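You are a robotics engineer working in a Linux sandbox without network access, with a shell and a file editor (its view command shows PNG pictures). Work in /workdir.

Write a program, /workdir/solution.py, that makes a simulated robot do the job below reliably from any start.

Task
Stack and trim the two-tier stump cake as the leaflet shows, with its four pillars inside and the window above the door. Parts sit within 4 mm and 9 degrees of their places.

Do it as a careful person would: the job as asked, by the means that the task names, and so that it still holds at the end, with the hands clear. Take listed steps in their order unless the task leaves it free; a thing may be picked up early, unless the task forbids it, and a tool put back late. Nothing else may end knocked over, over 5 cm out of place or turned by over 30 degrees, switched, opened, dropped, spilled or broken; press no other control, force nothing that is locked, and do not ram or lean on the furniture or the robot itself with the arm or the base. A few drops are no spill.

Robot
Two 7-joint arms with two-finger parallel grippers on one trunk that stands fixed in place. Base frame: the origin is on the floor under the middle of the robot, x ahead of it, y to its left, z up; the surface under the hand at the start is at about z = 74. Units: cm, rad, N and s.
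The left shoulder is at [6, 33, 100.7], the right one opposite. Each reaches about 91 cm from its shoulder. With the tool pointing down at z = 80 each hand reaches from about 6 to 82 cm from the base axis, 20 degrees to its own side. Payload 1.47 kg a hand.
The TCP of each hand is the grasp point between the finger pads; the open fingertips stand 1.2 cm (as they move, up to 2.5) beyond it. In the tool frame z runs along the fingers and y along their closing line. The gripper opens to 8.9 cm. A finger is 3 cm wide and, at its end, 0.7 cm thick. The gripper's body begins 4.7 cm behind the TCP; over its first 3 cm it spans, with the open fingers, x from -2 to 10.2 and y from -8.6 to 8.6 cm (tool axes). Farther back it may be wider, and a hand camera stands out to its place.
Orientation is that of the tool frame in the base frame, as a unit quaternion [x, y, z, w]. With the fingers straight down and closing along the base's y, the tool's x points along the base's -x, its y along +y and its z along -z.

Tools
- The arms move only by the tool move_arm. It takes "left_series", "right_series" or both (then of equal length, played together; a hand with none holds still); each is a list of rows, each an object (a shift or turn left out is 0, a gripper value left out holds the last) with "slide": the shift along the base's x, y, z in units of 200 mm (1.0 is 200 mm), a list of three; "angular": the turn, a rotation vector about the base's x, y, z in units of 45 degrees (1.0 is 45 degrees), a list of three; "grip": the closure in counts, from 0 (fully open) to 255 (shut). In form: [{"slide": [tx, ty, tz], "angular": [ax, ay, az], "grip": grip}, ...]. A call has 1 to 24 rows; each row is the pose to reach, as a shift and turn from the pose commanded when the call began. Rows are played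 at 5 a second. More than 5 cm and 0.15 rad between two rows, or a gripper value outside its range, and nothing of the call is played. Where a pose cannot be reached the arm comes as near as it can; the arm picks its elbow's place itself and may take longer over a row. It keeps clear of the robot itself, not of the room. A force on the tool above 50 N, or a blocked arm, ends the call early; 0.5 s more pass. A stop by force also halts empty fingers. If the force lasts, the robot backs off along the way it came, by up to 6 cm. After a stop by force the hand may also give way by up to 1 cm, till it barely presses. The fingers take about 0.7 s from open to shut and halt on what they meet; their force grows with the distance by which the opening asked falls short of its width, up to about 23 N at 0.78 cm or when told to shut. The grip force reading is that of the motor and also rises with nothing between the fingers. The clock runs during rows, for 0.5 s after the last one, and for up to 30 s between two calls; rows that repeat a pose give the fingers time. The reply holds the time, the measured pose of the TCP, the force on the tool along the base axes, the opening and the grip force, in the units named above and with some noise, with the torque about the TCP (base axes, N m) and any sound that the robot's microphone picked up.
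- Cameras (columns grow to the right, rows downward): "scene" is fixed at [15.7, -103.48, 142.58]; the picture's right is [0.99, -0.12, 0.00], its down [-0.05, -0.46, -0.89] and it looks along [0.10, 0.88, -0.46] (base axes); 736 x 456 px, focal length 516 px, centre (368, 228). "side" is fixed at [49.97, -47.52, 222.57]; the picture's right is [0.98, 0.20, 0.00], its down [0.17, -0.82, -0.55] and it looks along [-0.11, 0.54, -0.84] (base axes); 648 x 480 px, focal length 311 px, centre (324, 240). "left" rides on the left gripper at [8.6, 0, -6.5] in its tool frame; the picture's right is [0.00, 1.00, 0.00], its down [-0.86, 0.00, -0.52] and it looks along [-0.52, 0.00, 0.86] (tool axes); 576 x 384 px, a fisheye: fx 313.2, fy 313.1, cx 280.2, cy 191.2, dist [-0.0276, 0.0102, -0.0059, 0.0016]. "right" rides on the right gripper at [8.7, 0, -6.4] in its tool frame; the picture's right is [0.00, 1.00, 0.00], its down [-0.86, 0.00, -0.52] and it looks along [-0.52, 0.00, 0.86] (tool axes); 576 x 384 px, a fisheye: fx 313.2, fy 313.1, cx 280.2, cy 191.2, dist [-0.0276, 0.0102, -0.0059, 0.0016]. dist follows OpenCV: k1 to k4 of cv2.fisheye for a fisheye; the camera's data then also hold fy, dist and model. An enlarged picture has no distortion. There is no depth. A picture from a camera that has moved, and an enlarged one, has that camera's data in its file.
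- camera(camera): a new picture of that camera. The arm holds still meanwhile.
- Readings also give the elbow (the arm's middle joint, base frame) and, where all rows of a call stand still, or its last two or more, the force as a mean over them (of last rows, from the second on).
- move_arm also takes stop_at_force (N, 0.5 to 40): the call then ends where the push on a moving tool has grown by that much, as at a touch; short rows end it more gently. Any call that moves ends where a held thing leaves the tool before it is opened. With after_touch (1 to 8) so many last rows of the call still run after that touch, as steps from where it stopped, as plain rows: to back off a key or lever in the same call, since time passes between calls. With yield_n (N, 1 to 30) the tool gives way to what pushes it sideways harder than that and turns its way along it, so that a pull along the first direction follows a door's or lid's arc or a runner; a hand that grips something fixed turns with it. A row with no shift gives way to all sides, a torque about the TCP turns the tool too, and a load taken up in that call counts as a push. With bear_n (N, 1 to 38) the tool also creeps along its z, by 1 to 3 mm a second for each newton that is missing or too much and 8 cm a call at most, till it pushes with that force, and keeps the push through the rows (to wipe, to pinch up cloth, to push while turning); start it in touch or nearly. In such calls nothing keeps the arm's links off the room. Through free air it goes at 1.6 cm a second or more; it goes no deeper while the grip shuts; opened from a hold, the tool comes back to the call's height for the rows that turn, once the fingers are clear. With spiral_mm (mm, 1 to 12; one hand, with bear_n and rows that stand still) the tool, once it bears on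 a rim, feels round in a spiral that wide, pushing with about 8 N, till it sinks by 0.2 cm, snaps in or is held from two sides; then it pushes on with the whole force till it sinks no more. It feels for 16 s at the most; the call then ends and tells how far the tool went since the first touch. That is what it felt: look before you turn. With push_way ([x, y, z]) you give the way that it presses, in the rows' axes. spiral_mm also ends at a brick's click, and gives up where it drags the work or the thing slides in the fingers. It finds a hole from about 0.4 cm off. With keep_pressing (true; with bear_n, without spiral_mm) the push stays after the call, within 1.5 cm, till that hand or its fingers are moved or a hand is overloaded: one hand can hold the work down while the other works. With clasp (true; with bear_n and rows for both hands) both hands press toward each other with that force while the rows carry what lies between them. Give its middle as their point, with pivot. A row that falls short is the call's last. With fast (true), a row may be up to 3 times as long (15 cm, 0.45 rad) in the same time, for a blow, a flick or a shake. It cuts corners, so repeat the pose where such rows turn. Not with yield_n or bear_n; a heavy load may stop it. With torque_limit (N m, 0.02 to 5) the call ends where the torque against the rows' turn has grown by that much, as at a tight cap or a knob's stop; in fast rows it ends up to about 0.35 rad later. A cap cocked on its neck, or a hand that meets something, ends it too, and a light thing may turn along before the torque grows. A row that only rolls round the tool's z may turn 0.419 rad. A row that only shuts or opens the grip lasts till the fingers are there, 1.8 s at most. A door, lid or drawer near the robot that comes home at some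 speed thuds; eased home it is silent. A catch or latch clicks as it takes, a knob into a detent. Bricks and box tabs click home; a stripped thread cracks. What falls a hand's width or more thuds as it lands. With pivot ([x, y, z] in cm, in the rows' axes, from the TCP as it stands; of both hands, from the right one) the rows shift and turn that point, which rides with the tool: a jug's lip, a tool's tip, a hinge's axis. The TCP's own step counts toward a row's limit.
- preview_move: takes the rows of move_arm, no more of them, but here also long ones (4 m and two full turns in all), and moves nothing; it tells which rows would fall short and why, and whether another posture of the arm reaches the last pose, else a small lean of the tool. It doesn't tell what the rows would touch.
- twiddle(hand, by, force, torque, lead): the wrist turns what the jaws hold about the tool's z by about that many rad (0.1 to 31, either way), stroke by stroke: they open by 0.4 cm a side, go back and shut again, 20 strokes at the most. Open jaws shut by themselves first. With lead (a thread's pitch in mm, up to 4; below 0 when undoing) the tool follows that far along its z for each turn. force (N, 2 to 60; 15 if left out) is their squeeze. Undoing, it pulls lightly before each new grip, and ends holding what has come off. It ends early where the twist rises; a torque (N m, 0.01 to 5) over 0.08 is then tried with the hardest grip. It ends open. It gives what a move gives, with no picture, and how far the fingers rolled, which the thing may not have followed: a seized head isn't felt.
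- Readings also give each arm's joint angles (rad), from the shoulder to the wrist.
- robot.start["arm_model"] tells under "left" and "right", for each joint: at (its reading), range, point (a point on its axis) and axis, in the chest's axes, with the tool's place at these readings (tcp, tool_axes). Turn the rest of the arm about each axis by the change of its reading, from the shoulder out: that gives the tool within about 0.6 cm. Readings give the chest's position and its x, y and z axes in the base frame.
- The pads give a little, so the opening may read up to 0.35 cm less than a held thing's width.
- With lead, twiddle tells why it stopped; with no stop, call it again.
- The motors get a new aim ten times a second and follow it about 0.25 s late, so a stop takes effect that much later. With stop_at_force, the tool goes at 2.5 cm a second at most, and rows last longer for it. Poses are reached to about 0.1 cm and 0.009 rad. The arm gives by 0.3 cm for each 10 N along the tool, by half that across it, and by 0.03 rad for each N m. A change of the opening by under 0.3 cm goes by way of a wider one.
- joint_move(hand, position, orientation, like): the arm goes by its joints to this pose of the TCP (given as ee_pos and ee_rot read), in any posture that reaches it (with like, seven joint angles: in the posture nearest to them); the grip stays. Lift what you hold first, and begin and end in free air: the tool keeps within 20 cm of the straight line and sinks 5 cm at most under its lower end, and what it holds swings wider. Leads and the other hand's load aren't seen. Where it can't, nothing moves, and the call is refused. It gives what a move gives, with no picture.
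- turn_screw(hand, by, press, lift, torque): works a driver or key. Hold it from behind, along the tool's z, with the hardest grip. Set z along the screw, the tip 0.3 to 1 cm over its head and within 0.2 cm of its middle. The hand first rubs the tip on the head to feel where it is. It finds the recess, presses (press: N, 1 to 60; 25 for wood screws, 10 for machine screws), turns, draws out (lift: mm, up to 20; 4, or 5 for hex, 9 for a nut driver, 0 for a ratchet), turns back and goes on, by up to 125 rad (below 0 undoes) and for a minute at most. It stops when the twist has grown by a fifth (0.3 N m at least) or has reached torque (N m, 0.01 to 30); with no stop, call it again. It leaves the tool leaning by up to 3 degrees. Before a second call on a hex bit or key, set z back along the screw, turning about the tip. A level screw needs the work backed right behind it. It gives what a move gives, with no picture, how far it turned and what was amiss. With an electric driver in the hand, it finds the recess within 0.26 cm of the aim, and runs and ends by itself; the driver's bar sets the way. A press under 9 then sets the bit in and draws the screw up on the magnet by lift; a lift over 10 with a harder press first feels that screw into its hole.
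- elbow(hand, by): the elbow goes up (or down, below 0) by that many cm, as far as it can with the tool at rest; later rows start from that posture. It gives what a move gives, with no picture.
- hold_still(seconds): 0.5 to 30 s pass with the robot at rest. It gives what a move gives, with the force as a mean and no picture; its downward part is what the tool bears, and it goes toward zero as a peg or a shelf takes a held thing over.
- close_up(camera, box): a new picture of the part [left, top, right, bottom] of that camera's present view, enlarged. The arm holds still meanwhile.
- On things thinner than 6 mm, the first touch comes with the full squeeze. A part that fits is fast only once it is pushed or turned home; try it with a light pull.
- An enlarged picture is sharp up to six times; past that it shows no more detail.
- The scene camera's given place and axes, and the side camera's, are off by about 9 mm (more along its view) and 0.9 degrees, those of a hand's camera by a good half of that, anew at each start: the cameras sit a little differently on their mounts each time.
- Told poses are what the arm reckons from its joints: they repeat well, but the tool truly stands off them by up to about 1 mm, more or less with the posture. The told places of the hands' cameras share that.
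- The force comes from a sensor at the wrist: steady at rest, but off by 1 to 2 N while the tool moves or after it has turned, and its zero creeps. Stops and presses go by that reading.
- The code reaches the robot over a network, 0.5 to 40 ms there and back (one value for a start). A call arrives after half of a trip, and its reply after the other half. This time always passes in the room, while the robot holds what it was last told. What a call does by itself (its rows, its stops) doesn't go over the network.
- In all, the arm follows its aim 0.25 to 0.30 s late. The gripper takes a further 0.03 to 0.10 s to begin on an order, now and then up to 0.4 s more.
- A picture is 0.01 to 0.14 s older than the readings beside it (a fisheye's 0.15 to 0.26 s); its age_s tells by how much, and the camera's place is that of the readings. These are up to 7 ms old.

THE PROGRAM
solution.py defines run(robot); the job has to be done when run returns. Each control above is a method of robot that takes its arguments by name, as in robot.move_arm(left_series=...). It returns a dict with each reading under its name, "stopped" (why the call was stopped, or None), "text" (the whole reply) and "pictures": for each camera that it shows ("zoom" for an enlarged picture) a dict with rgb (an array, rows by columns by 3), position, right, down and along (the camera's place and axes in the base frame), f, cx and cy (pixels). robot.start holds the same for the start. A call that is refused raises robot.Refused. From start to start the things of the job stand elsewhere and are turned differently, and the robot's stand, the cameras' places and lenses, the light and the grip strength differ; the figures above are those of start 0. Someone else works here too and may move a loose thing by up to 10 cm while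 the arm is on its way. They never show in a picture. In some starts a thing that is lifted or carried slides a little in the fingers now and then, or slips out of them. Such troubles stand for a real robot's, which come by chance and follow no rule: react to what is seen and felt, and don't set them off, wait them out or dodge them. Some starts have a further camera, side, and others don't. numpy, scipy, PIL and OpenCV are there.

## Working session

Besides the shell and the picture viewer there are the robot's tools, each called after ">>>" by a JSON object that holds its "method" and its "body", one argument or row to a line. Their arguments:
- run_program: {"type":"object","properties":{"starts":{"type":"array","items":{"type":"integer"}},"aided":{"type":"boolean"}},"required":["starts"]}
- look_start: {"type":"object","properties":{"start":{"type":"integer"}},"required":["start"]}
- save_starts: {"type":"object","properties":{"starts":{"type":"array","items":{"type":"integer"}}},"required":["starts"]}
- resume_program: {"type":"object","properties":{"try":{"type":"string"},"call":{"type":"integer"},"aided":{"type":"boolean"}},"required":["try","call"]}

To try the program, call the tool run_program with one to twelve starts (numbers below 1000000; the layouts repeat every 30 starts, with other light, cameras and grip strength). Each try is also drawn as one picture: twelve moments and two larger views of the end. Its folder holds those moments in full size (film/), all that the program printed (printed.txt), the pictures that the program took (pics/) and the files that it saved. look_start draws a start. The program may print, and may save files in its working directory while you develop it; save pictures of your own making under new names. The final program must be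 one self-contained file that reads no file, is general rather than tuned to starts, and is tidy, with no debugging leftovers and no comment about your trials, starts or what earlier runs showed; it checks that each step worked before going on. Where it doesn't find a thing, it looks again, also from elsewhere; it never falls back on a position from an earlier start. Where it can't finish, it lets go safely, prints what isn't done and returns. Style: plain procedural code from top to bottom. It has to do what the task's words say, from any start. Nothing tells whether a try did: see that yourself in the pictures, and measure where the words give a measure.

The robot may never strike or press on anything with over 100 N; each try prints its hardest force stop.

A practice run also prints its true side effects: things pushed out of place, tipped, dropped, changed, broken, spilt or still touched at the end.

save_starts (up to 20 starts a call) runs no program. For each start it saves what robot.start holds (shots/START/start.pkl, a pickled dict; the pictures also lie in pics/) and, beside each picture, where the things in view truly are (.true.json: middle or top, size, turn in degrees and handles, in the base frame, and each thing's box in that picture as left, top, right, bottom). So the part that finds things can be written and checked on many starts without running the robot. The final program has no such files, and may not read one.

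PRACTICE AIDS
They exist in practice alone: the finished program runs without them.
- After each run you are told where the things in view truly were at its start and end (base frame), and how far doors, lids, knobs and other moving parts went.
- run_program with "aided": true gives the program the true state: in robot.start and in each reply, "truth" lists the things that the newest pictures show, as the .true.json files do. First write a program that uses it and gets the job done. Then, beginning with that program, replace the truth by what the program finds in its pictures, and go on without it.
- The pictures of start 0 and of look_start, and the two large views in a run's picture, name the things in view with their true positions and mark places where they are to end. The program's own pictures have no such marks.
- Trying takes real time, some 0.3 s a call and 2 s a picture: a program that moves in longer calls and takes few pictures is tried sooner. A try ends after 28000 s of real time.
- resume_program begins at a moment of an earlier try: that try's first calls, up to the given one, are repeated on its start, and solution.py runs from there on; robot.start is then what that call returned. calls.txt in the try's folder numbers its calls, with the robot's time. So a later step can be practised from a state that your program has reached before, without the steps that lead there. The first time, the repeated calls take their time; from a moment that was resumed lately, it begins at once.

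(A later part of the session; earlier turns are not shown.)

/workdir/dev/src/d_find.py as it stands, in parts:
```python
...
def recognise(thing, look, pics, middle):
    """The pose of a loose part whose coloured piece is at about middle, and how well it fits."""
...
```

>>> {"method": "run_program", "body": {
  "starts": [94,95,96,97,98,100,101,102,103,104],
  "aided": true
}}

```text
start 94: the program ran to its end; ended at 1241 s after 753 calls; force stops 0; side effects: none; picture: runs/029_start94/film.png
truly, at the start (base frame, cm): large stump tier middle [52.0, -0.1, 79.1], turned -89.0 degrees; cake pillar middle [63.2, 40.9, 79.1], turned -88.0 degrees; cake pillar middle [63.4, 35.7, 79.1], turned -88.0 degrees; cake pillar middle [63.6, 30.5, 79.1], turned -88.0 degrees; cake pillar middle [63.8, 25.3, 79.1], turned -88.0 degrees; small stump tier middle [61.6, -31.9, 80.6], turned -111.0 degrees; beeswax candle middle [57.8, 35.9, 78.2], turned -88.0 degrees; beeswax candle middle [57.9, 31.9, 78.2], turned -88.0 degrees; beeswax candle middle [58.1, 27.9, 78.2], turned -88.0 degrees; marzipan toadstool middle [35.6, 28.8, 75.0], turned 47.0 degrees; marzipan toadstool middle [49.1, 18.5, 75.0], turned 178.0 degrees; marzipan shelf fungus middle [33.0, -9.4, 74.7], turned 39.0 degrees; marzipan shelf fungus middle [58.1, -17.8, 74.7], turned -90.0 degrees; marzipan shelf fungus middle [47.9, -45.7, 74.7], turned 179.0 degrees; marzipan fairy door middle [47.7, 37.6, 76.6], turned -144.0 degrees; marble door board middle [43.8, 27.4, 74.4], turned -115.0 degrees
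truly, at the end (base frame, cm): large stump tier middle [52.0, -0.1, 79.1], turned -89.0 degrees; cake pillar middle [56.0, 2.1, 79.8], turned -150.0 degrees; cake pillar middle [56.1, -2.1, 79.8], turned -89.0 degrees; cake pillar middle [51.8, 2.0, 79.8], turned 1.0 degrees; cake pillar middle [51.9, -2.2, 79.8], turned 24.0 degrees; small stump tier middle [54.0, 0.0, 87.0], turned -89.0 degrees; beeswax candle middle [57.8, 35.9, 78.2], turned -88.0 degrees; beeswax candle middle [57.9, 31.9, 78.2], turned -88.0 degrees; beeswax candle middle [58.1, 27.9, 78.2], turned -88.0 degrees; marzipan toadstool middle [46.4, -5.3, 85.1], turned 108.0 degrees; marzipan toadstool middle [46.4, 5.0, 85.1], turned 112.0 degrees; marzipan shelf fungus middle [48.5, -9.0, 78.2], turned -22.0 degrees; marzipan shelf fungus middle [45.4, -6.9, 81.0], turned -44.0 degrees; marzipan shelf fungus middle [45.2, 6.5, 80.4], turned -134.0 degrees; marzipan fairy door middle [42.7, -0.3, 77.8], turned -89.0 degrees; marble marzipan board middle [42.2, -28.5, 74.4], turned -90.0 degrees
The cake is stacked and trimmed.
calls 753 sim 1242 real 1256 robot 839 flags 25 ['SOUND heard: thud', 'glide -> FALSE', 'free_move -> FAILED left to [49.83, -0.07, 98.45] h180.0 t17', 'measure_base -> False ERR [-0.15, 0.04, 0.07] yaw -89/-89 ti']

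start 95: the program ran to its end; ended at 1665 s after 994 calls; force stops 0; side effects: none; picture: runs/029_start95/film.png
truly, at the start (base frame, cm): large stump tier middle [52.5, 11.1, 79.1], turned -92.0 degrees; cake pillar middle [63.9, 45.7, 79.1], turned -96.0 degrees; cake pillar middle [63.3, 40.5, 79.1], turned -96.0 degrees; cake pillar middle [62.8, 35.3, 79.1], turned -96.0 degrees; cake pillar middle [62.3, 30.1, 79.1], turned -96.0 degrees; small stump tier middle [60.8, -17.6, 80.6], turned -96.0 degrees; beeswax candle middle [57.8, 41.4, 78.2], turned -96.0 degrees; beeswax candle middle [57.4, 37.5, 78.2], turned -96.0 degrees; beeswax candle middle [57.0, 33.5, 78.2], turned -96.0 degrees; marzipan toadstool middle [47.7, 55.4, 75.0], turned -46.0 degrees; marzipan toadstool middle [44.4, 36.1, 75.8], turned -17.0 degrees; marzipan shelf fungus middle [35.5, -6.8, 75.1], turned 100.0 degrees; marzipan shelf fungus middle [34.5, -21.2, 75.2], turned 177.0 degrees; marzipan shelf fungus middle [61.6, -29.9, 74.7], turned -78.0 degrees; marzipan fairy door middle [37.9, 42.5, 75.9], turned 37.0 degrees; marble marzipan board middle [41.3, -18.2, 74.4], turned -93.0 degrees
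truly, at the end (base frame, cm): large stump tier middle [52.5, 11.1, 79.1], turned -92.0 degrees; cake pillar middle [56.6, 13.1, 79.8], turned -99.0 degrees; cake pillar middle [56.5, 8.9, 79.8], turned -146.0 degrees; cake pillar middle [52.5, 13.1, 79.8], turned -113.0 degrees; cake pillar middle [52.3, 9.0, 79.8], turned -112.0 degrees; small stump tier middle [54.5, 11.0, 87.0], turned -91.0 degrees; beeswax candle middle [57.8, 41.4, 78.2], turned -96.0 degrees; beeswax candle middle [57.4, 37.5, 78.2], turned -96.0 degrees; beeswax candle middle [57.0, 33.5, 78.2], turned -96.0 degrees; marzipan toadstool middle [47.2, 16.5, 85.1], turned -3.0 degrees; marzipan toadstool middle [46.6, 6.2, 85.1], turned 105.0 degrees; marzipan shelf fungus middle [48.6, 2.4, 78.2], turned -24.0 degrees; marzipan shelf fungus middle [2.7, 17.0, 5.3], turned 81.0 degrees; marzipan shelf fungus middle [45.6, 4.5, 81.0], turned -47.0 degrees; marzipan fairy door middle [43.2, 11.4, 77.8], turned -92.0 degrees; marble door board middle [43.1, 33.1, 74.4], turned -108.0 degrees
SKIPPED fungus
The cake is stacked and trimmed.
calls 994 sim 1665 real 1559 robot 1088 flags 37 ['free_move -> FAILED left to [50.27, 11.32, 98.52] h180.0 t17', 'measure_base -> False ERR [-0.18, -0.08, -0.0] yaw -92/-92 t', 'insert -> FALSE', 'plan_for -> left fam34 c4.1 final False w2.2 pick [51.55, 11']

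start 96: the program ran to its end; ended at 1337 s after 774 calls; force stops 0; side effects: none; picture: runs/029_start96/film.png
truly, at the start (base frame, cm): large stump tier middle [58.5, -3.9, 79.1], turned -90.0 degrees; cake pillar middle [65.5, 31.8, 79.1], turned -86.0 degrees; cake pillar middle [65.9, 26.7, 79.1], turned -86.0 degrees; cake pillar middle [66.3, 21.5, 79.1], turned -86.0 degrees; cake pillar middle [66.6, 16.3, 79.1], turned -86.0 degrees; small stump tier middle [59.6, -26.2, 80.6], turned -87.0 degrees; beeswax candle middle [60.3, 26.7, 78.2], turned -86.0 degrees; beeswax candle middle [60.6, 22.7, 78.2], turned -86.0 degrees; beeswax candle middle [60.9, 18.7, 78.2], turned -86.0 degrees; marzipan toadstool middle [46.9, 38.6, 75.0], turned -97.0 degrees; marzipan toadstool middle [38.9, 7.3, 75.0], turned 170.0 degrees; marzipan shelf fungus middle [39.0, -5.6, 74.7], turned -28.0 degrees; marzipan shelf fungus middle [39.8, -17.3, 74.7], turned -117.0 degrees; marzipan shelf fungus middle [51.0, -47.1, 75.5], turned -33.0 degrees; marzipan fairy door middle [45.4, 14.4, 76.6], turned 19.0 degrees; marble door board middle [48.2, 20.0, 74.4], turned -90.0 degrees
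truly, at the end (base frame, cm): large stump tier middle [58.5, -3.9, 79.1], turned -90.0 degrees; cake pillar middle [62.6, -1.7, 79.8], turned -22.0 degrees; cake pillar middle [62.6, -6.0, 79.8], turned -120.0 degrees; cake pillar middle [58.4, -1.8, 79.8], turned -168.0 degrees; cake pillar middle [58.4, -6.0, 79.8], turned -24.0 degrees; small stump tier middle [60.5, -3.9, 87.0], turned -90.0 degrees; beeswax candle middle [60.3, 26.7, 78.2], turned -86.0 degrees; beeswax candle middle [60.6, 22.7, 78.2], turned -86.0 degrees; beeswax candle middle [60.9, 18.7, 78.2], turned -86.0 degrees; marzipan toadstool middle [53.0, 1.3, 85.1], turned 12.0 degrees; marzipan toadstool middle [52.8, -8.9, 85.1], turned 132.0 degrees; marzipan shelf fungus middle [51.7, -10.6, 81.0], turned -45.0 degrees; marzipan shelf fungus middle [51.8, 2.9, 80.4], turned -135.0 degrees; marzipan shelf fungus middle [54.8, -12.6, 78.2], turned -23.0 degrees; marzipan fairy door middle [49.2, -3.8, 77.8], turned -90.0 degrees; marble marzipan board middle [46.6, -36.3, 74.4], turned -87.0 degrees
The cake is stacked and trimmed.
calls 774 sim 1337 real 1316 robot 876 flags 22 ['plan_for -> left fam24 c3.3 final False w5.0 pick [45.49, 13', 'free_move -> FAILED left to [42.81, -3.93, 79.58] h179.2 t16', 'insert -> FALSE', 'SOUND heard: thud']

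start 97: the program ran to its end; ended at 1202 s after 731 calls; force stops 0; side effects: none; picture: runs/029_start97/film.png
truly, at the start (base frame, cm): large stump tier middle [51.8, 3.6, 79.1], turned -90.0 degrees; cake pillar middle [60.9, 38.8, 79.1], turned -93.0 degrees; cake pillar middle [60.6, 33.6, 79.1], turned -93.0 degrees; cake pillar middle [60.4, 28.4, 79.1], turned -93.0 degrees; cake pillar middle [60.1, 23.2, 79.1], turned -93.0 degrees; small stump tier middle [58.1, -26.0, 80.6], turned -66.0 degrees; beeswax candle middle [55.1, 34.3, 78.2], turned -93.0 degrees; beeswax candle middle [54.8, 30.3, 78.2], turned -93.0 degrees; beeswax candle middle [54.6, 26.3, 78.2], turned -93.0 degrees; marzipan toadstool middle [34.4, 17.8, 75.0], turned 164.0 degrees; marzipan toadstool middle [41.4, 20.7, 75.0], turned 105.0 degrees; marzipan shelf fungus middle [33.9, -36.5, 74.7], turned 41.0 degrees; marzipan shelf fungus middle [39.5, -25.1, 75.5], turned 74.0 degrees; marzipan shelf fungus middle [33.8, -13.2, 74.7], turned 89.0 degrees; marzipan fairy door middle [56.4, 48.5, 76.6], turned -69.0 degrees; marble door board middle [43.2, 30.0, 74.4], turned -90.0 degrees
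truly, at the end (base frame, cm): large stump tier middle [51.8, 3.6, 79.1], turned -90.0 degrees; small stump tier middle [53.8, 3.6, 87.0], turned -91.0 degrees; beeswax candle middle [55.1, 34.3, 78.2], turned -93.0 degrees; beeswax candle middle [54.8, 30.3, 78.2], turned -93.0 degrees; beeswax candle middle [54.6, 26.3, 78.2], turned -93.0 degrees; marzipan toadstool middle [46.0, -1.3, 85.1], turned 91.0 degrees; marzipan toadstool middle [46.3, 8.9, 85.1], turned 1.0 degrees; marzipan shelf fungus middle [48.2, -5.1, 78.2], turned -23.0 degrees; marzipan shelf fungus middle [45.0, -3.0, 81.0], turned -46.0 degrees; marzipan shelf fungus middle [45.1, 10.4, 80.4], turned -135.0 degrees; marzipan fairy door middle [42.5, 3.8, 77.8], turned -90.0 degrees; marble door board middle [43.2, 30.0, 74.4], turned -90.0 degrees
The cake is stacked and trimmed.
calls 731 sim 1202 real 1169 robot 812 flags 17 ['glide -> FALSE', 'free_move -> FAILED left to [36.3, 3.86, 79.38] h179.8 t170.', 'insert -> FALSE', 'plan_for -> right fam41 c4.9 final False w2.2 pick [45.24, 3']

start 98: the program ran to its end; ended at 1545 s after 985 calls; force stops 0; side effects: none; picture: runs/029_start98/film.png
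truly, at the start (base frame, cm): large stump tier middle [58.9, 6.7, 79.1], turned -91.0 degrees; cake pillar middle [67.3, 42.2, 79.1], turned -86.0 degrees; cake pillar middle [67.6, 37.0, 79.1], turned -86.0 degrees; cake pillar middle [67.9, 31.8, 79.1], turned -86.0 degrees; cake pillar middle [68.2, 26.6, 79.1], turned -86.0 degrees; small stump tier middle [63.2, -20.4, 80.6], turned -98.0 degrees; beeswax candle middle [62.0, 37.0, 78.2], turned -86.0 degrees; beeswax candle middle [62.2, 33.0, 78.2], turned -86.0 degrees; beeswax candle middle [62.5, 29.0, 78.2], turned -86.0 degrees; marzipan toadstool middle [48.6, 26.7, 75.8], turned -120.0 degrees; marzipan toadstool middle [40.7, 27.2, 75.3], turned -129.0 degrees; marzipan shelf fungus middle [39.1, -25.9, 74.7], turned -29.0 degrees; marzipan shelf fungus middle [43.2, -12.0, 75.5], turned 173.0 degrees; marzipan shelf fungus middle [50.2, -34.4, 75.5], turned -140.0 degrees; marzipan fairy door middle [45.3, 41.3, 76.6], turned 80.0 degrees; marble marzipan board middle [48.0, -22.3, 74.4], turned -91.0 degrees
truly, at the end (base frame, cm): large stump tier middle [58.9, 6.7, 79.1], turned -91.0 degrees; cake pillar middle [63.1, 8.8, 79.8], turned -110.0 degrees; cake pillar middle [63.0, 4.6, 79.8], turned -25.0 degrees; cake pillar middle [58.9, 8.9, 79.8], turned -146.0 degrees; cake pillar middle [58.8, 4.7, 79.8], turned -145.0 degrees; small stump tier middle [60.9, 6.7, 87.0], turned -91.0 degrees; beeswax candle middle [62.0, 37.0, 78.2], turned -86.0 degrees; beeswax candle middle [62.2, 33.0, 78.2], turned -86.0 degrees; beeswax candle middle [62.5, 29.0, 78.2], turned -86.0 degrees; marzipan toadstool middle [53.4, 12.0, 85.1], turned 90.0 degrees; marzipan toadstool middle [53.1,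 1.8, 85.1], turned 56.0 degrees; marzipan shelf fungus middle [52.1, 0.1, 81.0], turned -46.0 degrees; marzipan shelf fungus middle [44.4, -4.4, 75.8], turned -110.0 degrees; marzipan shelf fungus middle [55.1, -2.0, 78.2], turned -24.0 degrees; marzipan fairy door middle [49.6, 6.9, 77.8], turned -91.0 degrees
SKIPPED fungus
The cake is stacked and trimmed.
calls 985 sim 1545 real 1395 robot 992 flags 40 ['free_move -> FAILED left to [56.7, 6.8, 98.55] h180.0 t175.0', 'measure_base -> False ERR [-0.15, -0.11, 0.06] yaw -91/-91 t', 'insert -> FALSE', 'free_move -> FAILED left to [66.62, 7.78, 101.62] h-0.0 t180']

start 100: the program ran to its end; ended at 1167 s after 729 calls; force stops 0; side effects: none; picture: runs/029_start100/film.png
truly, at the start (base frame, cm): large stump tier middle [47.4, 4.5, 79.1], turned -89.0 degrees; cake pillar middle [53.2, 41.8, 79.1], turned -84.0 degrees; cake pillar middle [53.8, 36.7, 79.1], turned -84.0 degrees; cake pillar middle [54.3, 31.5, 79.1], turned -84.0 degrees; cake pillar middle [54.8, 26.3, 79.1], turned -84.0 degrees; small stump tier middle [53.9, -18.8, 80.6], turned -77.0 degrees; beeswax candle middle [48.1, 36.5, 78.2], turned -84.0 degrees; beeswax candle middle [48.5, 32.5, 78.2], turned -84.0 degrees; beeswax candle middle [48.9, 28.5, 78.2], turned -84.0 degrees; marzipan toadstool middle [33.9, 42.1, 75.0], turned -129.0 degrees; marzipan toadstool middle [62.6, 34.9, 75.0], turned -163.0 degrees; marzipan shelf fungus middle [29.0, -0.1, 74.7], turned 27.0 degrees; marzipan shelf fungus middle [29.4, -12.0, 75.1], turned -166.0 degrees; marzipan shelf fungus middle [36.3, -29.6, 75.5], turned 44.0 degrees; marzipan fairy door middle [32.4, 22.6, 76.6], turned 85.0 degrees; marble door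 board middle [38.2, 30.0, 74.4], turned -90.0 degrees
truly, at the end (base frame, cm): large stump tier middle [47.4, 4.5, 79.1], turned -89.0 degrees; cake pillar middle [51.3, 6.7, 79.8], turned -129.0 degrees; cake pillar middle [51.5, 2.5, 79.8], turned -112.0 degrees; cake pillar middle [47.3, 6.5, 79.8], turned -114.0 degrees; cake pillar middle [47.3, 2.4, 79.8], turned -111.0 degrees; small stump tier middle [49.4, 4.5, 87.0], turned -89.0 degrees; beeswax candle middle [48.1, 36.5, 78.2], turned -84.0 degrees; beeswax candle middle [48.5, 32.5, 78.2], turned -84.0 degrees; beeswax candle middle [48.9, 28.5, 78.2], turned -84.0 degrees; marzipan toadstool middle [41.8, 9.6, 85.1], turned -13.0 degrees; marzipan toadstool middle [41.8, -0.6, 85.1], turned 91.0 degrees; marzipan shelf fungus middle [43.9, -4.4, 78.2], turned -21.0 degrees; marzipan shelf fungus middle [40.5, 11.1, 80.4], turned -134.0 degrees; marzipan shelf fungus middle [40.8, -2.4, 81.0], turned -43.0 degrees; marzipan fairy door middle [38.1, 4.4, 77.8], turned -89.0 degrees; marble door board middle [38.2, 30.0, 74.4], turned -90.0 degrees
The cake is stacked and trimmed.
calls 729 sim 1167 real 1129 robot 838 flags 16 ['SOUND heard: thud', 'glide -> FALSE', 'free_move -> FAILED right to [45.2, 4.36, 98.34] h180.0 t175', 'measure_base -> False ERR [-0.18, -0.12, -0.03] yaw -89/-89 ']

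start 101: the program ran to its end; ended at 1260 s after 729 calls; force stops 0; side effects: none; picture: runs/029_start101/film.png
truly, at the start (base frame, cm): large stump tier middle [58.4, 6.2, 79.1], turned -88.0 degrees; cake pillar middle [65.8, 41.5, 79.1], turned -90.0 degrees; cake pillar middle [65.8, 36.3, 79.1], turned -90.0 degrees; cake pillar middle [65.9, 31.1, 79.1], turned -90.0 degrees; cake pillar middle [65.9, 25.9, 79.1], turned -90.0 degrees; small stump tier middle [64.5, -18.2, 80.6], turned -72.0 degrees; beeswax candle middle [60.2, 36.7, 78.2], turned -90.0 degrees; beeswax candle middle [60.2, 32.7, 78.2], turned -90.0 degrees; beeswax candle middle [60.3, 28.7, 78.2], turned -90.0 degrees; marzipan toadstool middle [39.2, 26.9, 75.0], turned -145.0 degrees; marzipan toadstool middle [78.0, 31.1, 75.0], turned 96.0 degrees; marzipan shelf fungus middle [39.0, 15.8, 74.7], turned -40.0 degrees; marzipan shelf fungus middle [41.9, -41.6, 74.7], turned 71.0 degrees; marzipan shelf fungus middle [46.7, -26.8, 75.5], turned -20.0 degrees; marzipan fairy door middle [48.4, 40.8, 76.6], turned 84.0 degrees; marble marzipan board middle [47.9, -23.1, 74.4], turned -85.0 degrees
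truly, at the end (base frame, cm): large stump tier middle [58.4, 6.2, 79.1], turned -88.0 degrees; cake pillar middle [62.5, 8.4, 79.8], turned 167.0 degrees; cake pillar middle [62.6, 4.2, 79.8], turned 142.0 degrees; cake pillar middle [58.3, 8.4, 79.8], turned 22.0 degrees; cake pillar middle [58.4, 4.1, 79.8], turned -64.0 degrees; small stump tier middle [60.5, 6.3, 87.0], turned -90.0 degrees; beeswax candle middle [60.2, 36.7, 78.2], turned -90.0 degrees; beeswax candle middle [60.2, 32.7, 78.2], turned -90.0 degrees; beeswax candle middle [60.3, 28.7, 78.2], turned -90.0 degrees; marzipan toadstool middle [52.9, 1.0, 85.1], turned 152.0 degrees; marzipan toadstool middle [52.7, 11.2, 85.1], turned 108.0 degrees; marzipan shelf fungus middle [55.0, -2.7, 78.2], turned -20.0 degrees; marzipan shelf fungus middle [51.9, -0.8, 81.0], turned -43.0 degrees; marzipan shelf fungus middle [51.5, 12.7, 80.4], turned -133.0 degrees; marzipan fairy door middle [49.1, 6.0, 77.8], turned -88.0 degrees
The cake is stacked and trimmed.
calls 729 sim 1260 real 1391 robot 863 flags 17 ['glide -> FALSE', 'free_move -> FAILED left to [42.99, 5.72, 79.51] h-178.5 t17', 'insert -> FALSE', 'SOUND heard: thud']

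start 102: the program ran to its end; ended at 1156 s after 704 calls; force stops 0; side effects: none; picture: runs/029_start102/film.png
truly, at the start (base frame, cm): large stump tier middle [42.4, -9.3, 79.1], turned 174.0 degrees; cake pillar middle [61.0, 26.3, 79.1], turned -90.0 degrees; cake pillar middle [61.0, 21.1, 79.1], turned -90.0 degrees; cake pillar middle [61.0, 15.9, 79.1], turned -90.0 degrees; cake pillar middle [61.0, 10.7, 79.1], turned -90.0 degrees; small stump tier middle [57.0, -32.0, 80.6], turned -91.0 degrees; beeswax candle middle [55.4, 21.5, 78.2], turned -90.0 degrees; beeswax candle middle [55.4, 17.5, 78.2], turned -90.0 degrees; beeswax candle middle [55.4, 13.5, 78.2], turned -90.0 degrees; marzipan toadstool middle [63.0, -5.5, 75.0], turned 23.0 degrees; marzipan toadstool middle [62.4, 36.1, 75.0], turned 120.0 degrees; marzipan shelf fungus middle [64.8, -45.9, 74.7], turned -58.0 degrees; marzipan shelf fungus middle [52.9, -44.9, 74.7], turned 150.0 degrees; marzipan shelf fungus middle [36.2, -33.0, 75.4], turned -51.0 degrees; marzipan fairy door middle [40.9, 22.3, 77.0], turned 134.0 degrees; marble door board middle [44.3, 15.6, 74.4], turned -102.0 degrees
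truly, at the end (base frame, cm): large stump tier middle [42.4, -9.3, 79.1], turned 174.0 degrees; small stump tier middle [42.3, -11.3, 87.0], turned 173.0 degrees; beeswax candle middle [55.4, 21.5, 78.2], turned -90.0 degrees; beeswax candle middle [55.4, 17.5, 78.2], turned -90.0 degrees; beeswax candle middle [55.4, 13.5, 78.2], turned -90.0 degrees; marzipan toadstool middle [38.0, -3.2, 85.1], turned -19.0 degrees; marzipan toadstool middle [48.2, -4.4, 85.1], turned 25.0 degrees; marzipan shelf fungus middle [36.4, -1.9, 81.0], turned -141.0 degrees; marzipan shelf fungus middle [34.1, -4.7, 78.2], turned -119.0 degrees; marzipan shelf fungus middle [49.9, -3.5, 80.4], turned 129.0 degrees; marzipan fairy door middle [43.4, -0.1, 77.8], turned 174.0 degrees; marble marzipan board middle [42.2, -38.5, 74.4], turned -90.0 degrees
The cake is stacked and trimmed.
calls 704 sim 1156 real 1162 robot 791 flags 20 ['glide -> FALSE', 'free_move -> FAILED left to [43.19, -6.95, 98.69] h90.0 t175', 'measure_base -> False ERR [0.11, 0.28, -0.01] yaw 174/174 ti', 'insert -> FALSE']

start 103: the program ran to its end; ended at 1470 s after 882 calls; force stops 0; side effects: none; picture: runs/029_start103/film.png
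truly, at the start (base frame, cm): large stump tier middle [53.8, -3.7, 79.1], turned -88.0 degrees; cake pillar middle [60.4, 31.1, 79.1], turned -85.0 degrees; cake pillar middle [60.9, 26.0, 79.1], turned -85.0 degrees; cake pillar middle [61.3, 20.8, 79.1], turned -85.0 degrees; cake pillar middle [61.7, 15.6, 79.1], turned -85.0 degrees; small stump tier middle [58.6, -35.7, 80.6], turned -107.0 degrees; beeswax candle middle [55.2, 25.9, 78.2], turned -85.0 degrees; beeswax candle middle [55.6, 21.9, 78.2], turned -85.0 degrees; beeswax candle middle [55.9, 17.9, 78.2], turned -85.0 degrees; marzipan toadstool middle [35.3, 11.1, 75.0], turned 64.0 degrees; marzipan toadstool middle [34.1, -5.2, 75.0], turned 50.0 degrees; marzipan shelf fungus middle [47.7, -23.2, 75.5], turned -58.0 degrees; marzipan shelf fungus middle [36.0, -46.2, 75.3], turned -167.0 degrees; marzipan shelf fungus middle [34.3, -17.8, 74.7], turned -84.0 degrees; marzipan fairy door middle [40.1, 31.5, 76.6], turned -155.0 degrees; marble door board middle [43.2, 20.0, 74.4], turned -90.0 degrees
truly, at the end (base frame, cm): large stump tier middle [53.8, -3.7, 79.1], turned -88.0 degrees; cake pillar middle [57.8, -1.6, 79.8], turned -102.0 degrees; cake pillar middle [57.9, -5.7, 79.8], turned 17.0 degrees; cake pillar middle [53.6, -1.6, 79.8], turned -70.0 degrees; cake pillar middle [53.8, -5.8, 79.8], turned -103.0 degrees; small stump tier middle [55.9, -3.7, 87.0], turned -88.0 degrees; beeswax candle middle [55.3, 25.9, 78.2], turned -85.0 degrees; beeswax candle middle [55.6, 21.9, 78.2], turned -85.0 degrees; beeswax candle middle [55.9, 17.9, 78.2], turned -86.0 degrees; marzipan toadstool middle [48.0, 1.3, 85.1], turned 91.0 degrees; marzipan toadstool middle [48.2, -8.9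, 85.1], turned 151.0 degrees; marzipan shelf fungus middle [50.4, -12.6, 78.2], turned -21.0 degrees; marzipan shelf fungus middle [46.9, 2.8, 80.4], turned -133.0 degrees; marzipan shelf fungus middle [47.3, -10.7, 81.0], turned -43.0 degrees; marzipan fairy door middle [44.5, -4.0, 77.8], turned -88.0 degrees; marble marzipan board middle [42.2, -33.5, 74.4], turned -90.0 degrees
The cake is stacked and trimmed.
calls 882 sim 1470 real 1410 robot 986 flags 30 ['SOUND heard: thud', 'glide -> FALSE', 'free_move -> FAILED left to [51.67, -3.78, 98.47] h180.0 t17', 'measure_base -> False ERR [-0.1, 0.01, 0.06] yaw -88/-88 til']

start 104: the program ran to its end; ended at 2135 s after 1200 calls; force stops 0; side effects: none; picture: runs/029_start104/film.png
truly, at the start (base frame, cm): large stump tier middle [62.7, 5.0, 79.1], turned -90.0 degrees; cake pillar middle [70.3, 40.8, 79.1], turned -89.0 degrees; cake pillar middle [70.4, 35.6, 79.1], turned -89.0 degrees; cake pillar middle [70.5, 30.4, 79.1], turned -89.0 degrees; cake pillar middle [70.5, 25.2, 79.1], turned -89.0 degrees; small stump tier middle [70.6, -19.5, 80.6], turned -86.0 degrees; beeswax candle middle [64.8, 36.0, 78.2], turned -89.0 degrees; beeswax candle middle [64.8, 32.0, 78.2], turned -89.0 degrees; beeswax candle middle [64.9, 28.0, 78.2], turned -89.0 degrees; marzipan toadstool middle [86.1, 31.9, 75.0], turned 62.0 degrees; marzipan toadstool middle [52.5, 35.9, 75.8], turned 76.0 degrees; marzipan shelf fungus middle [47.3, -13.6, 75.5], turned -108.0 degrees; marzipan shelf fungus middle [44.5, 15.6, 74.7], turned 81.0 degrees; marzipan shelf fungus middle [43.7, -25.4, 74.7], turned -31.0 degrees; marzipan fairy door middle [57.0, 22.9, 77.0], turned 87.0 degrees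; marble door board middle [54.6, 30.5, 74.4], turned -104.0 degrees
truly, at the end (base frame, cm): large stump tier middle [62.7, 5.0, 79.1], turned -90.0 degrees; cake pillar middle [66.8, 7.1, 79.8], turned -120.0 degrees; cake pillar middle [66.8, 2.9, 79.8], turned -6.0 degrees; cake pillar middle [62.6, 7.1, 79.8], turned -156.0 degrees; cake pillar middle [62.7, 2.9, 79.8], turned -98.0 degrees; small stump tier middle [64.7, 5.1, 87.0], turned -90.0 degrees; beeswax candle middle [64.8, 36.0, 78.2], turned -89.0 degrees; beeswax candle middle [64.8, 32.0, 78.2], turned -89.0 degrees; beeswax candle middle [64.9, 28.0, 78.2], turned -89.0 degrees; marzipan toadstool middle [57.2, 10.2, 85.1], turned 59.0 degrees; marzipan toadstool middle [57.0, -0.1, 85.1], turned -59.0 degrees; marzipan shelf fungus middle [56.0, 11.7, 80.4], turned -135.0 degrees; marzipan shelf fungus middle [59.0, -3.7, 78.2], turned -22.0 degrees; marzipan shelf fungus middle [56.0, -1.7, 81.0], turned -45.0 degrees; marzipan fairy door middle [58.5, 39.7, 75.9], turned 126.0 degrees
SKIPPED door
The cake is stacked and trimmed.
calls 1200 sim 2135 real 2036 robot 1253 flags 38 ['plan_for -> left fam41 c4.9 final False w2.2 pick [57.16, 21', 'glide -> FALSE', 'free_move -> FAILED left to [53.62, 45.49, 84.2] h-0.1 t179.', 'plan_for -> left fam46 c13.4 final False w2.2 pick [59.93, 3']
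```

```bash
cd /workdir/dev; grep -c INJECTED ../runs/029_*/log.txt | tr '\n' ' '; cat > brief.sh <<'E'
#!/bin/bash
# brief.sh RUN KIND K : short log of the K-th step of a kind
awk -v k="fit_part === $2" -v n=$3 'index($0,"fit_part ===")>0{p=0} index($0,k)>0{c++; if(c==n)p=1} p' ../runs/$1/log.txt | grep -v "fit [a-z]\|find_\|measure_base\|stop touch\|REFUSED\|glide\|swing\|measure_held -> True\|free_move\|go_to_best\|insert -> FALSE\|toadstool \[\|recognise.* 0\.[0-3][0-9] n" | sed 's/  */ /g; s/,//g; s/recognise ->/rec/; s/plan_for ->/plan/; s/ put .*//; s/final //; s/ ERR.*yaw/ yaw/' | cut -c1-105
E
chmod +x brief.sh; echo; echo 95; ./brief.sh 029_start95 fungus 3 | head -16; echo 98;  ./brief.sh 029_start98 fungus 3 | head -30
```

```text
../runs/029_start100/log.txt:4 ../runs/029_start101/log.txt:3 ../runs/029_start102/log.txt:4 ../runs/029_start103/log.txt:4 ../runs/029_start104/log.txt:4 ../runs/029_start94/log.txt:4 ../runs/029_start95/log.txt:4 ../runs/029_start96/log.txt:4 ../runs/029_start97/log.txt:4 ../runs/029_start98/log.txt:3 
95
 598 1020 fit_part === fungus
 609 1038 inspect -> FALSE
 630 1067 inspect -> FALSE
 641 1083 inspect -> FALSE
 641 1083 take_stock 
 673 1131 rec upturned [48.94 -3.25 75.19] h90.3 t162.9 0.75 n2
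 673 1131 plan NONE
 673 1131 push_clear [48.94 -3.25 75.19] h90.3 t162.9
 687 1192 push_clear -> [33.89 0.74 75.18] h90.3 t162.9
 697 1206 rec upturned [36.24 -1.71 74.87] h160.9 t179.6 0.81 n2
 697 1206 plan left fam245 c8.7 False w6.0 pick [35.5 -3.81 76.6] h71.6 t117.8
 705 1227 grasp -> True open 4.53 gf 11.7 at [36.25 -1.75 74.87] h160.9 t179.6 yaw 161/161 tilt 180/180
 707 1230 set_down [39.41 48.05 76.71] h135.0 t74.0
 710 1236 SOUND heard: thud
 711 1237 INJECTED drop fungus [43.63 14.92 93.4] h169.4 t139.1
 719 1248 inspect -> FALSE
98
 610 989 fit_part === fungus
 624 1007 rec upturned [54.08 -3.01 74.86] h69.6 t167.7 0.48 n2
 632 1021 inspect -> FALSE
 643 1036 inspect -> FALSE
 665 1067 inspect -> FALSE
 665 1067 inspect -> FALSE
 678 1086 inspect -> FALSE
 678 1086 take_stock 
 710 1132 inspect -> FALSE
 720 1146 inspect -> FALSE
 732 1161 inspect -> FALSE
 743 1177 inspect -> FALSE
 743 1177 take_stock 
 782 1238 inspect -> FALSE
 795 1256 inspect -> FALSE
 807 1273 inspect -> FALSE
 818 1290 inspect -> FALSE
 836 1312 inspect -> FALSE
 836 1312 inspect -> FALSE
 836 1312 take_stock 
 857 1338 rec upturned [43.83 -5.05 74.68] h-7.7 t151.4 0.40 n1
 874 1368 inspect -> FALSE
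 874 1368 inspect -> FALSE
 887 1385 inspect -> FALSE
 901 1406 inspect -> FALSE
 918 1430 inspect -> FALSE
 918 1430 locate -> FALSE
 918 1430 fit_part -> FAILED
```

```bash
cd /workdir/dev; ./brief.sh 029_start104 door 1 | head -60
```

```text
 218 337 fit_part === door
 229 352 rec door [56.94 22.79 77.0] h87.3 t16.3 0.93 n2
 229 352 plan left fam41 c4.9 False w2.2 pick [57.16 21.82 80.36] h87.3 t163.7
 237 367 grasp -> True open 0.96 gf 13.3 at [56.96 22.82 77.01] h87.5 t16.1 yaw 88/87 tilt 16/16
 239 370 set_down [53.59 45.98 76.69] h0.0 t0.0
 242 375 INJECTED drop door [56.09 35.93 84.95] h40.4 t7.3
 249 384 rec door [60.32 37.18 77.91] h122.9 t93.1 0.43 n2
 252 389 rec door [60.71 36.75 76.83] h-116.6 t60.1 0.45 n3
 252 389 plan left fam46 c13.4 False w2.2 pick [59.93 34.61 79.47] h178.4 t126.3
 256 402 grasp -> False open 2.15 gf 0.0 at [60.71 36.75 76.83] h-116.6 t60.1 yaw -117/126 tilt 60/112
 263 411 rec door [58.62 39.66 75.81] h125.7 t111.7 0.96 n2
 263 411 plan NONE
 263 411 push_clear [58.62 39.66 75.81] h125.7 t111.7
 263 411 push_clear -> [58.62 39.66 75.81] h125.7 t111.7
 263 411 take_stock 
 289 457 rec door [58.66 39.7 75.8] h125.8 t112.5 0.70 n2
 289 457 rec fungus [43.76 -25.44 74.59] h-31.7 t0.6 0.41 n3
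 289 457 rec fungus [44.38 15.47 74.66] h81.4 t0.5 0.49 n2
 298 480 rec door [58.61 39.61 75.79] h125.8 t111.6 0.95 n2
 298 480 plan NONE
 298 480 push_clear [58.61 39.61 75.79] h125.8 t111.6
 298 480 push_clear -> [58.61 39.61 75.79] h125.8 t111.6
 298 480 take_stock 
 319 519 rec door [58.66 39.66 75.9] h125.9 t112.3 0.53 n3
 319 519 rec fungus [47.42 -13.77 75.45] h-108.5 t3.5 0.42 n5
 319 519 rec fungus [44.41 15.56 74.75] h81.6 t1.5 0.55 n4
 328 547 rec door [58.64 39.62 75.82] h125.5 t111.1 0.92 n2
 328 547 plan NONE
 328 547 push_clear [58.64 39.62 75.82] h125.5 t111.1
 328 547 push_clear -> [58.64 39.62 75.82] h125.5 t111.1
 328 547 take_stock 
 349 582 rec door [58.68 39.67 75.87] h126.2 t111.6 0.64 n2
 349 582 rec fungus [47.41 -13.76 75.5] h-109.9 t1.9 0.46 n3
 349 582 rec fungus [44.42 15.54 74.73] h81.2 t0.9 0.52 n3
 358 608 rec door [58.68 39.58 75.75] h125.7 t111.9 0.76 n2
 358 608 plan NONE
 358 608 push_clear [58.68 39.58 75.75] h125.7 t111.9
 358 608 push_clear -> [58.68 39.58 75.75] h125.7 t111.9
 358 608 take_stock 
 384 656 rec door [58.68 39.71 75.74] h125.6 t112.6 0.70 n2
 384 656 rec fungus [44.42 15.51 74.65] h81.0 t1.1 0.48 n2
 394 683 rec door [58.59 39.64 75.76] h125.8 t111.1 0.93 n2
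 394 683 plan NONE
 394 683 push_clear [58.59 39.64 75.76] h125.8 t111.1
 394 683 push_clear -> [58.59 39.64 75.76] h125.8 t111.1
 394 683 take_stock 
 416 722 rec door [58.67 39.71 75.86] h125.8 t112.3 0.55 n3
 416 722 rec fungus [47.42 -13.75 75.44] h-108.4 t2.7 0.43 n5
 416 722 rec fungus [44.41 15.57 74.7] h81.1 t2.2 0.52 n4
 425 746 rec door [58.62 39.61 75.81] h125.6 t112.0 0.86 n2
 425 746 plan NONE
 425 746 push_clear [58.62 39.61 75.81] h125.6 t112.0
 425 746 push_clear -> [58.62 39.61 75.81] h125.6 t112.0
 425 746 take_stock 
 446 781 rec door [58.68 39.68 75.85] h126.1 t112.2 0.67 n2
 446 781 rec fungus [44.42 15.53 74.7] h81.7 t0.7 0.56 n3
 446 781 rec fungus [47.44 -13.77 75.46] h-108.6 t2.3 0.47 n3
 455 805 rec door [58.63 39.61 75.83] h125.8 t111.7 0.96 n2
 455 805 plan NONE
 455 805 push_clear [58.63 39.61 75.83] h125.8 t111.7
```

```bash
cd /workdir; cat dev/build.sh; dev/build.sh final; wc solution.py; python -m pyflakes solution.py; ls; ls dev
```

```text
#!/bin/bash
cd /workdir/dev
if [ "$1" = final ]; then cat src/*.py > ../solution.py; else cat src/*.py wrap.py $1 > ../solution.py; fi
python3 -m py_compile ../solution.py && wc -l ../solution.py
1809 ../solution.py
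 1809 12291 95907 solution.py
__pycache__
dev
pics
runs
shots
solution.py
start0
brief.sh
build.sh
cal1l.npy
cal1r.npy
dl.py
e1.py
e2.py
e3.py
e4.py
e5.py
e6.py
e7.py
e8.py
e9.py
ed.py
fin.py
kin.py
lg.sh
lg2.sh
mont.py
old
olib.py
raw.py
refine.py
replay.py
resume.sh
show.py
src
st1.py
step.sh
sv.py
t1.py
t10.py
t11.py
t12.py
t13.py
t14.py
t15.py
t16.py
t17.py
t18.py
t19.py
t2.py
t20.py
t21.py
t22.py
t23.py
t24.py
t25.py
t26.py
t27.py
t3.py
t30.py
t31.py
t32.py
t33.py
t34.py
t35.py
t36.py
t37.py
t38.py
t39.py
t4.py
t40.py
t41.py
t42.py
t43.py
t44.py
t45.py
t46.py
t47.py
t5.py
t6.py
t7.py
t8.py
t9.py
truth.py
wrap.py
x1.py
x2.py
x3.py
x4.py
x5.py
x_drop.py
x_drop2.py
x_mix.py
x_mix2.py
x_only9.py
x_t2.py
x_tier.py
xlib.py
python3.13: No module named pyflakes
```

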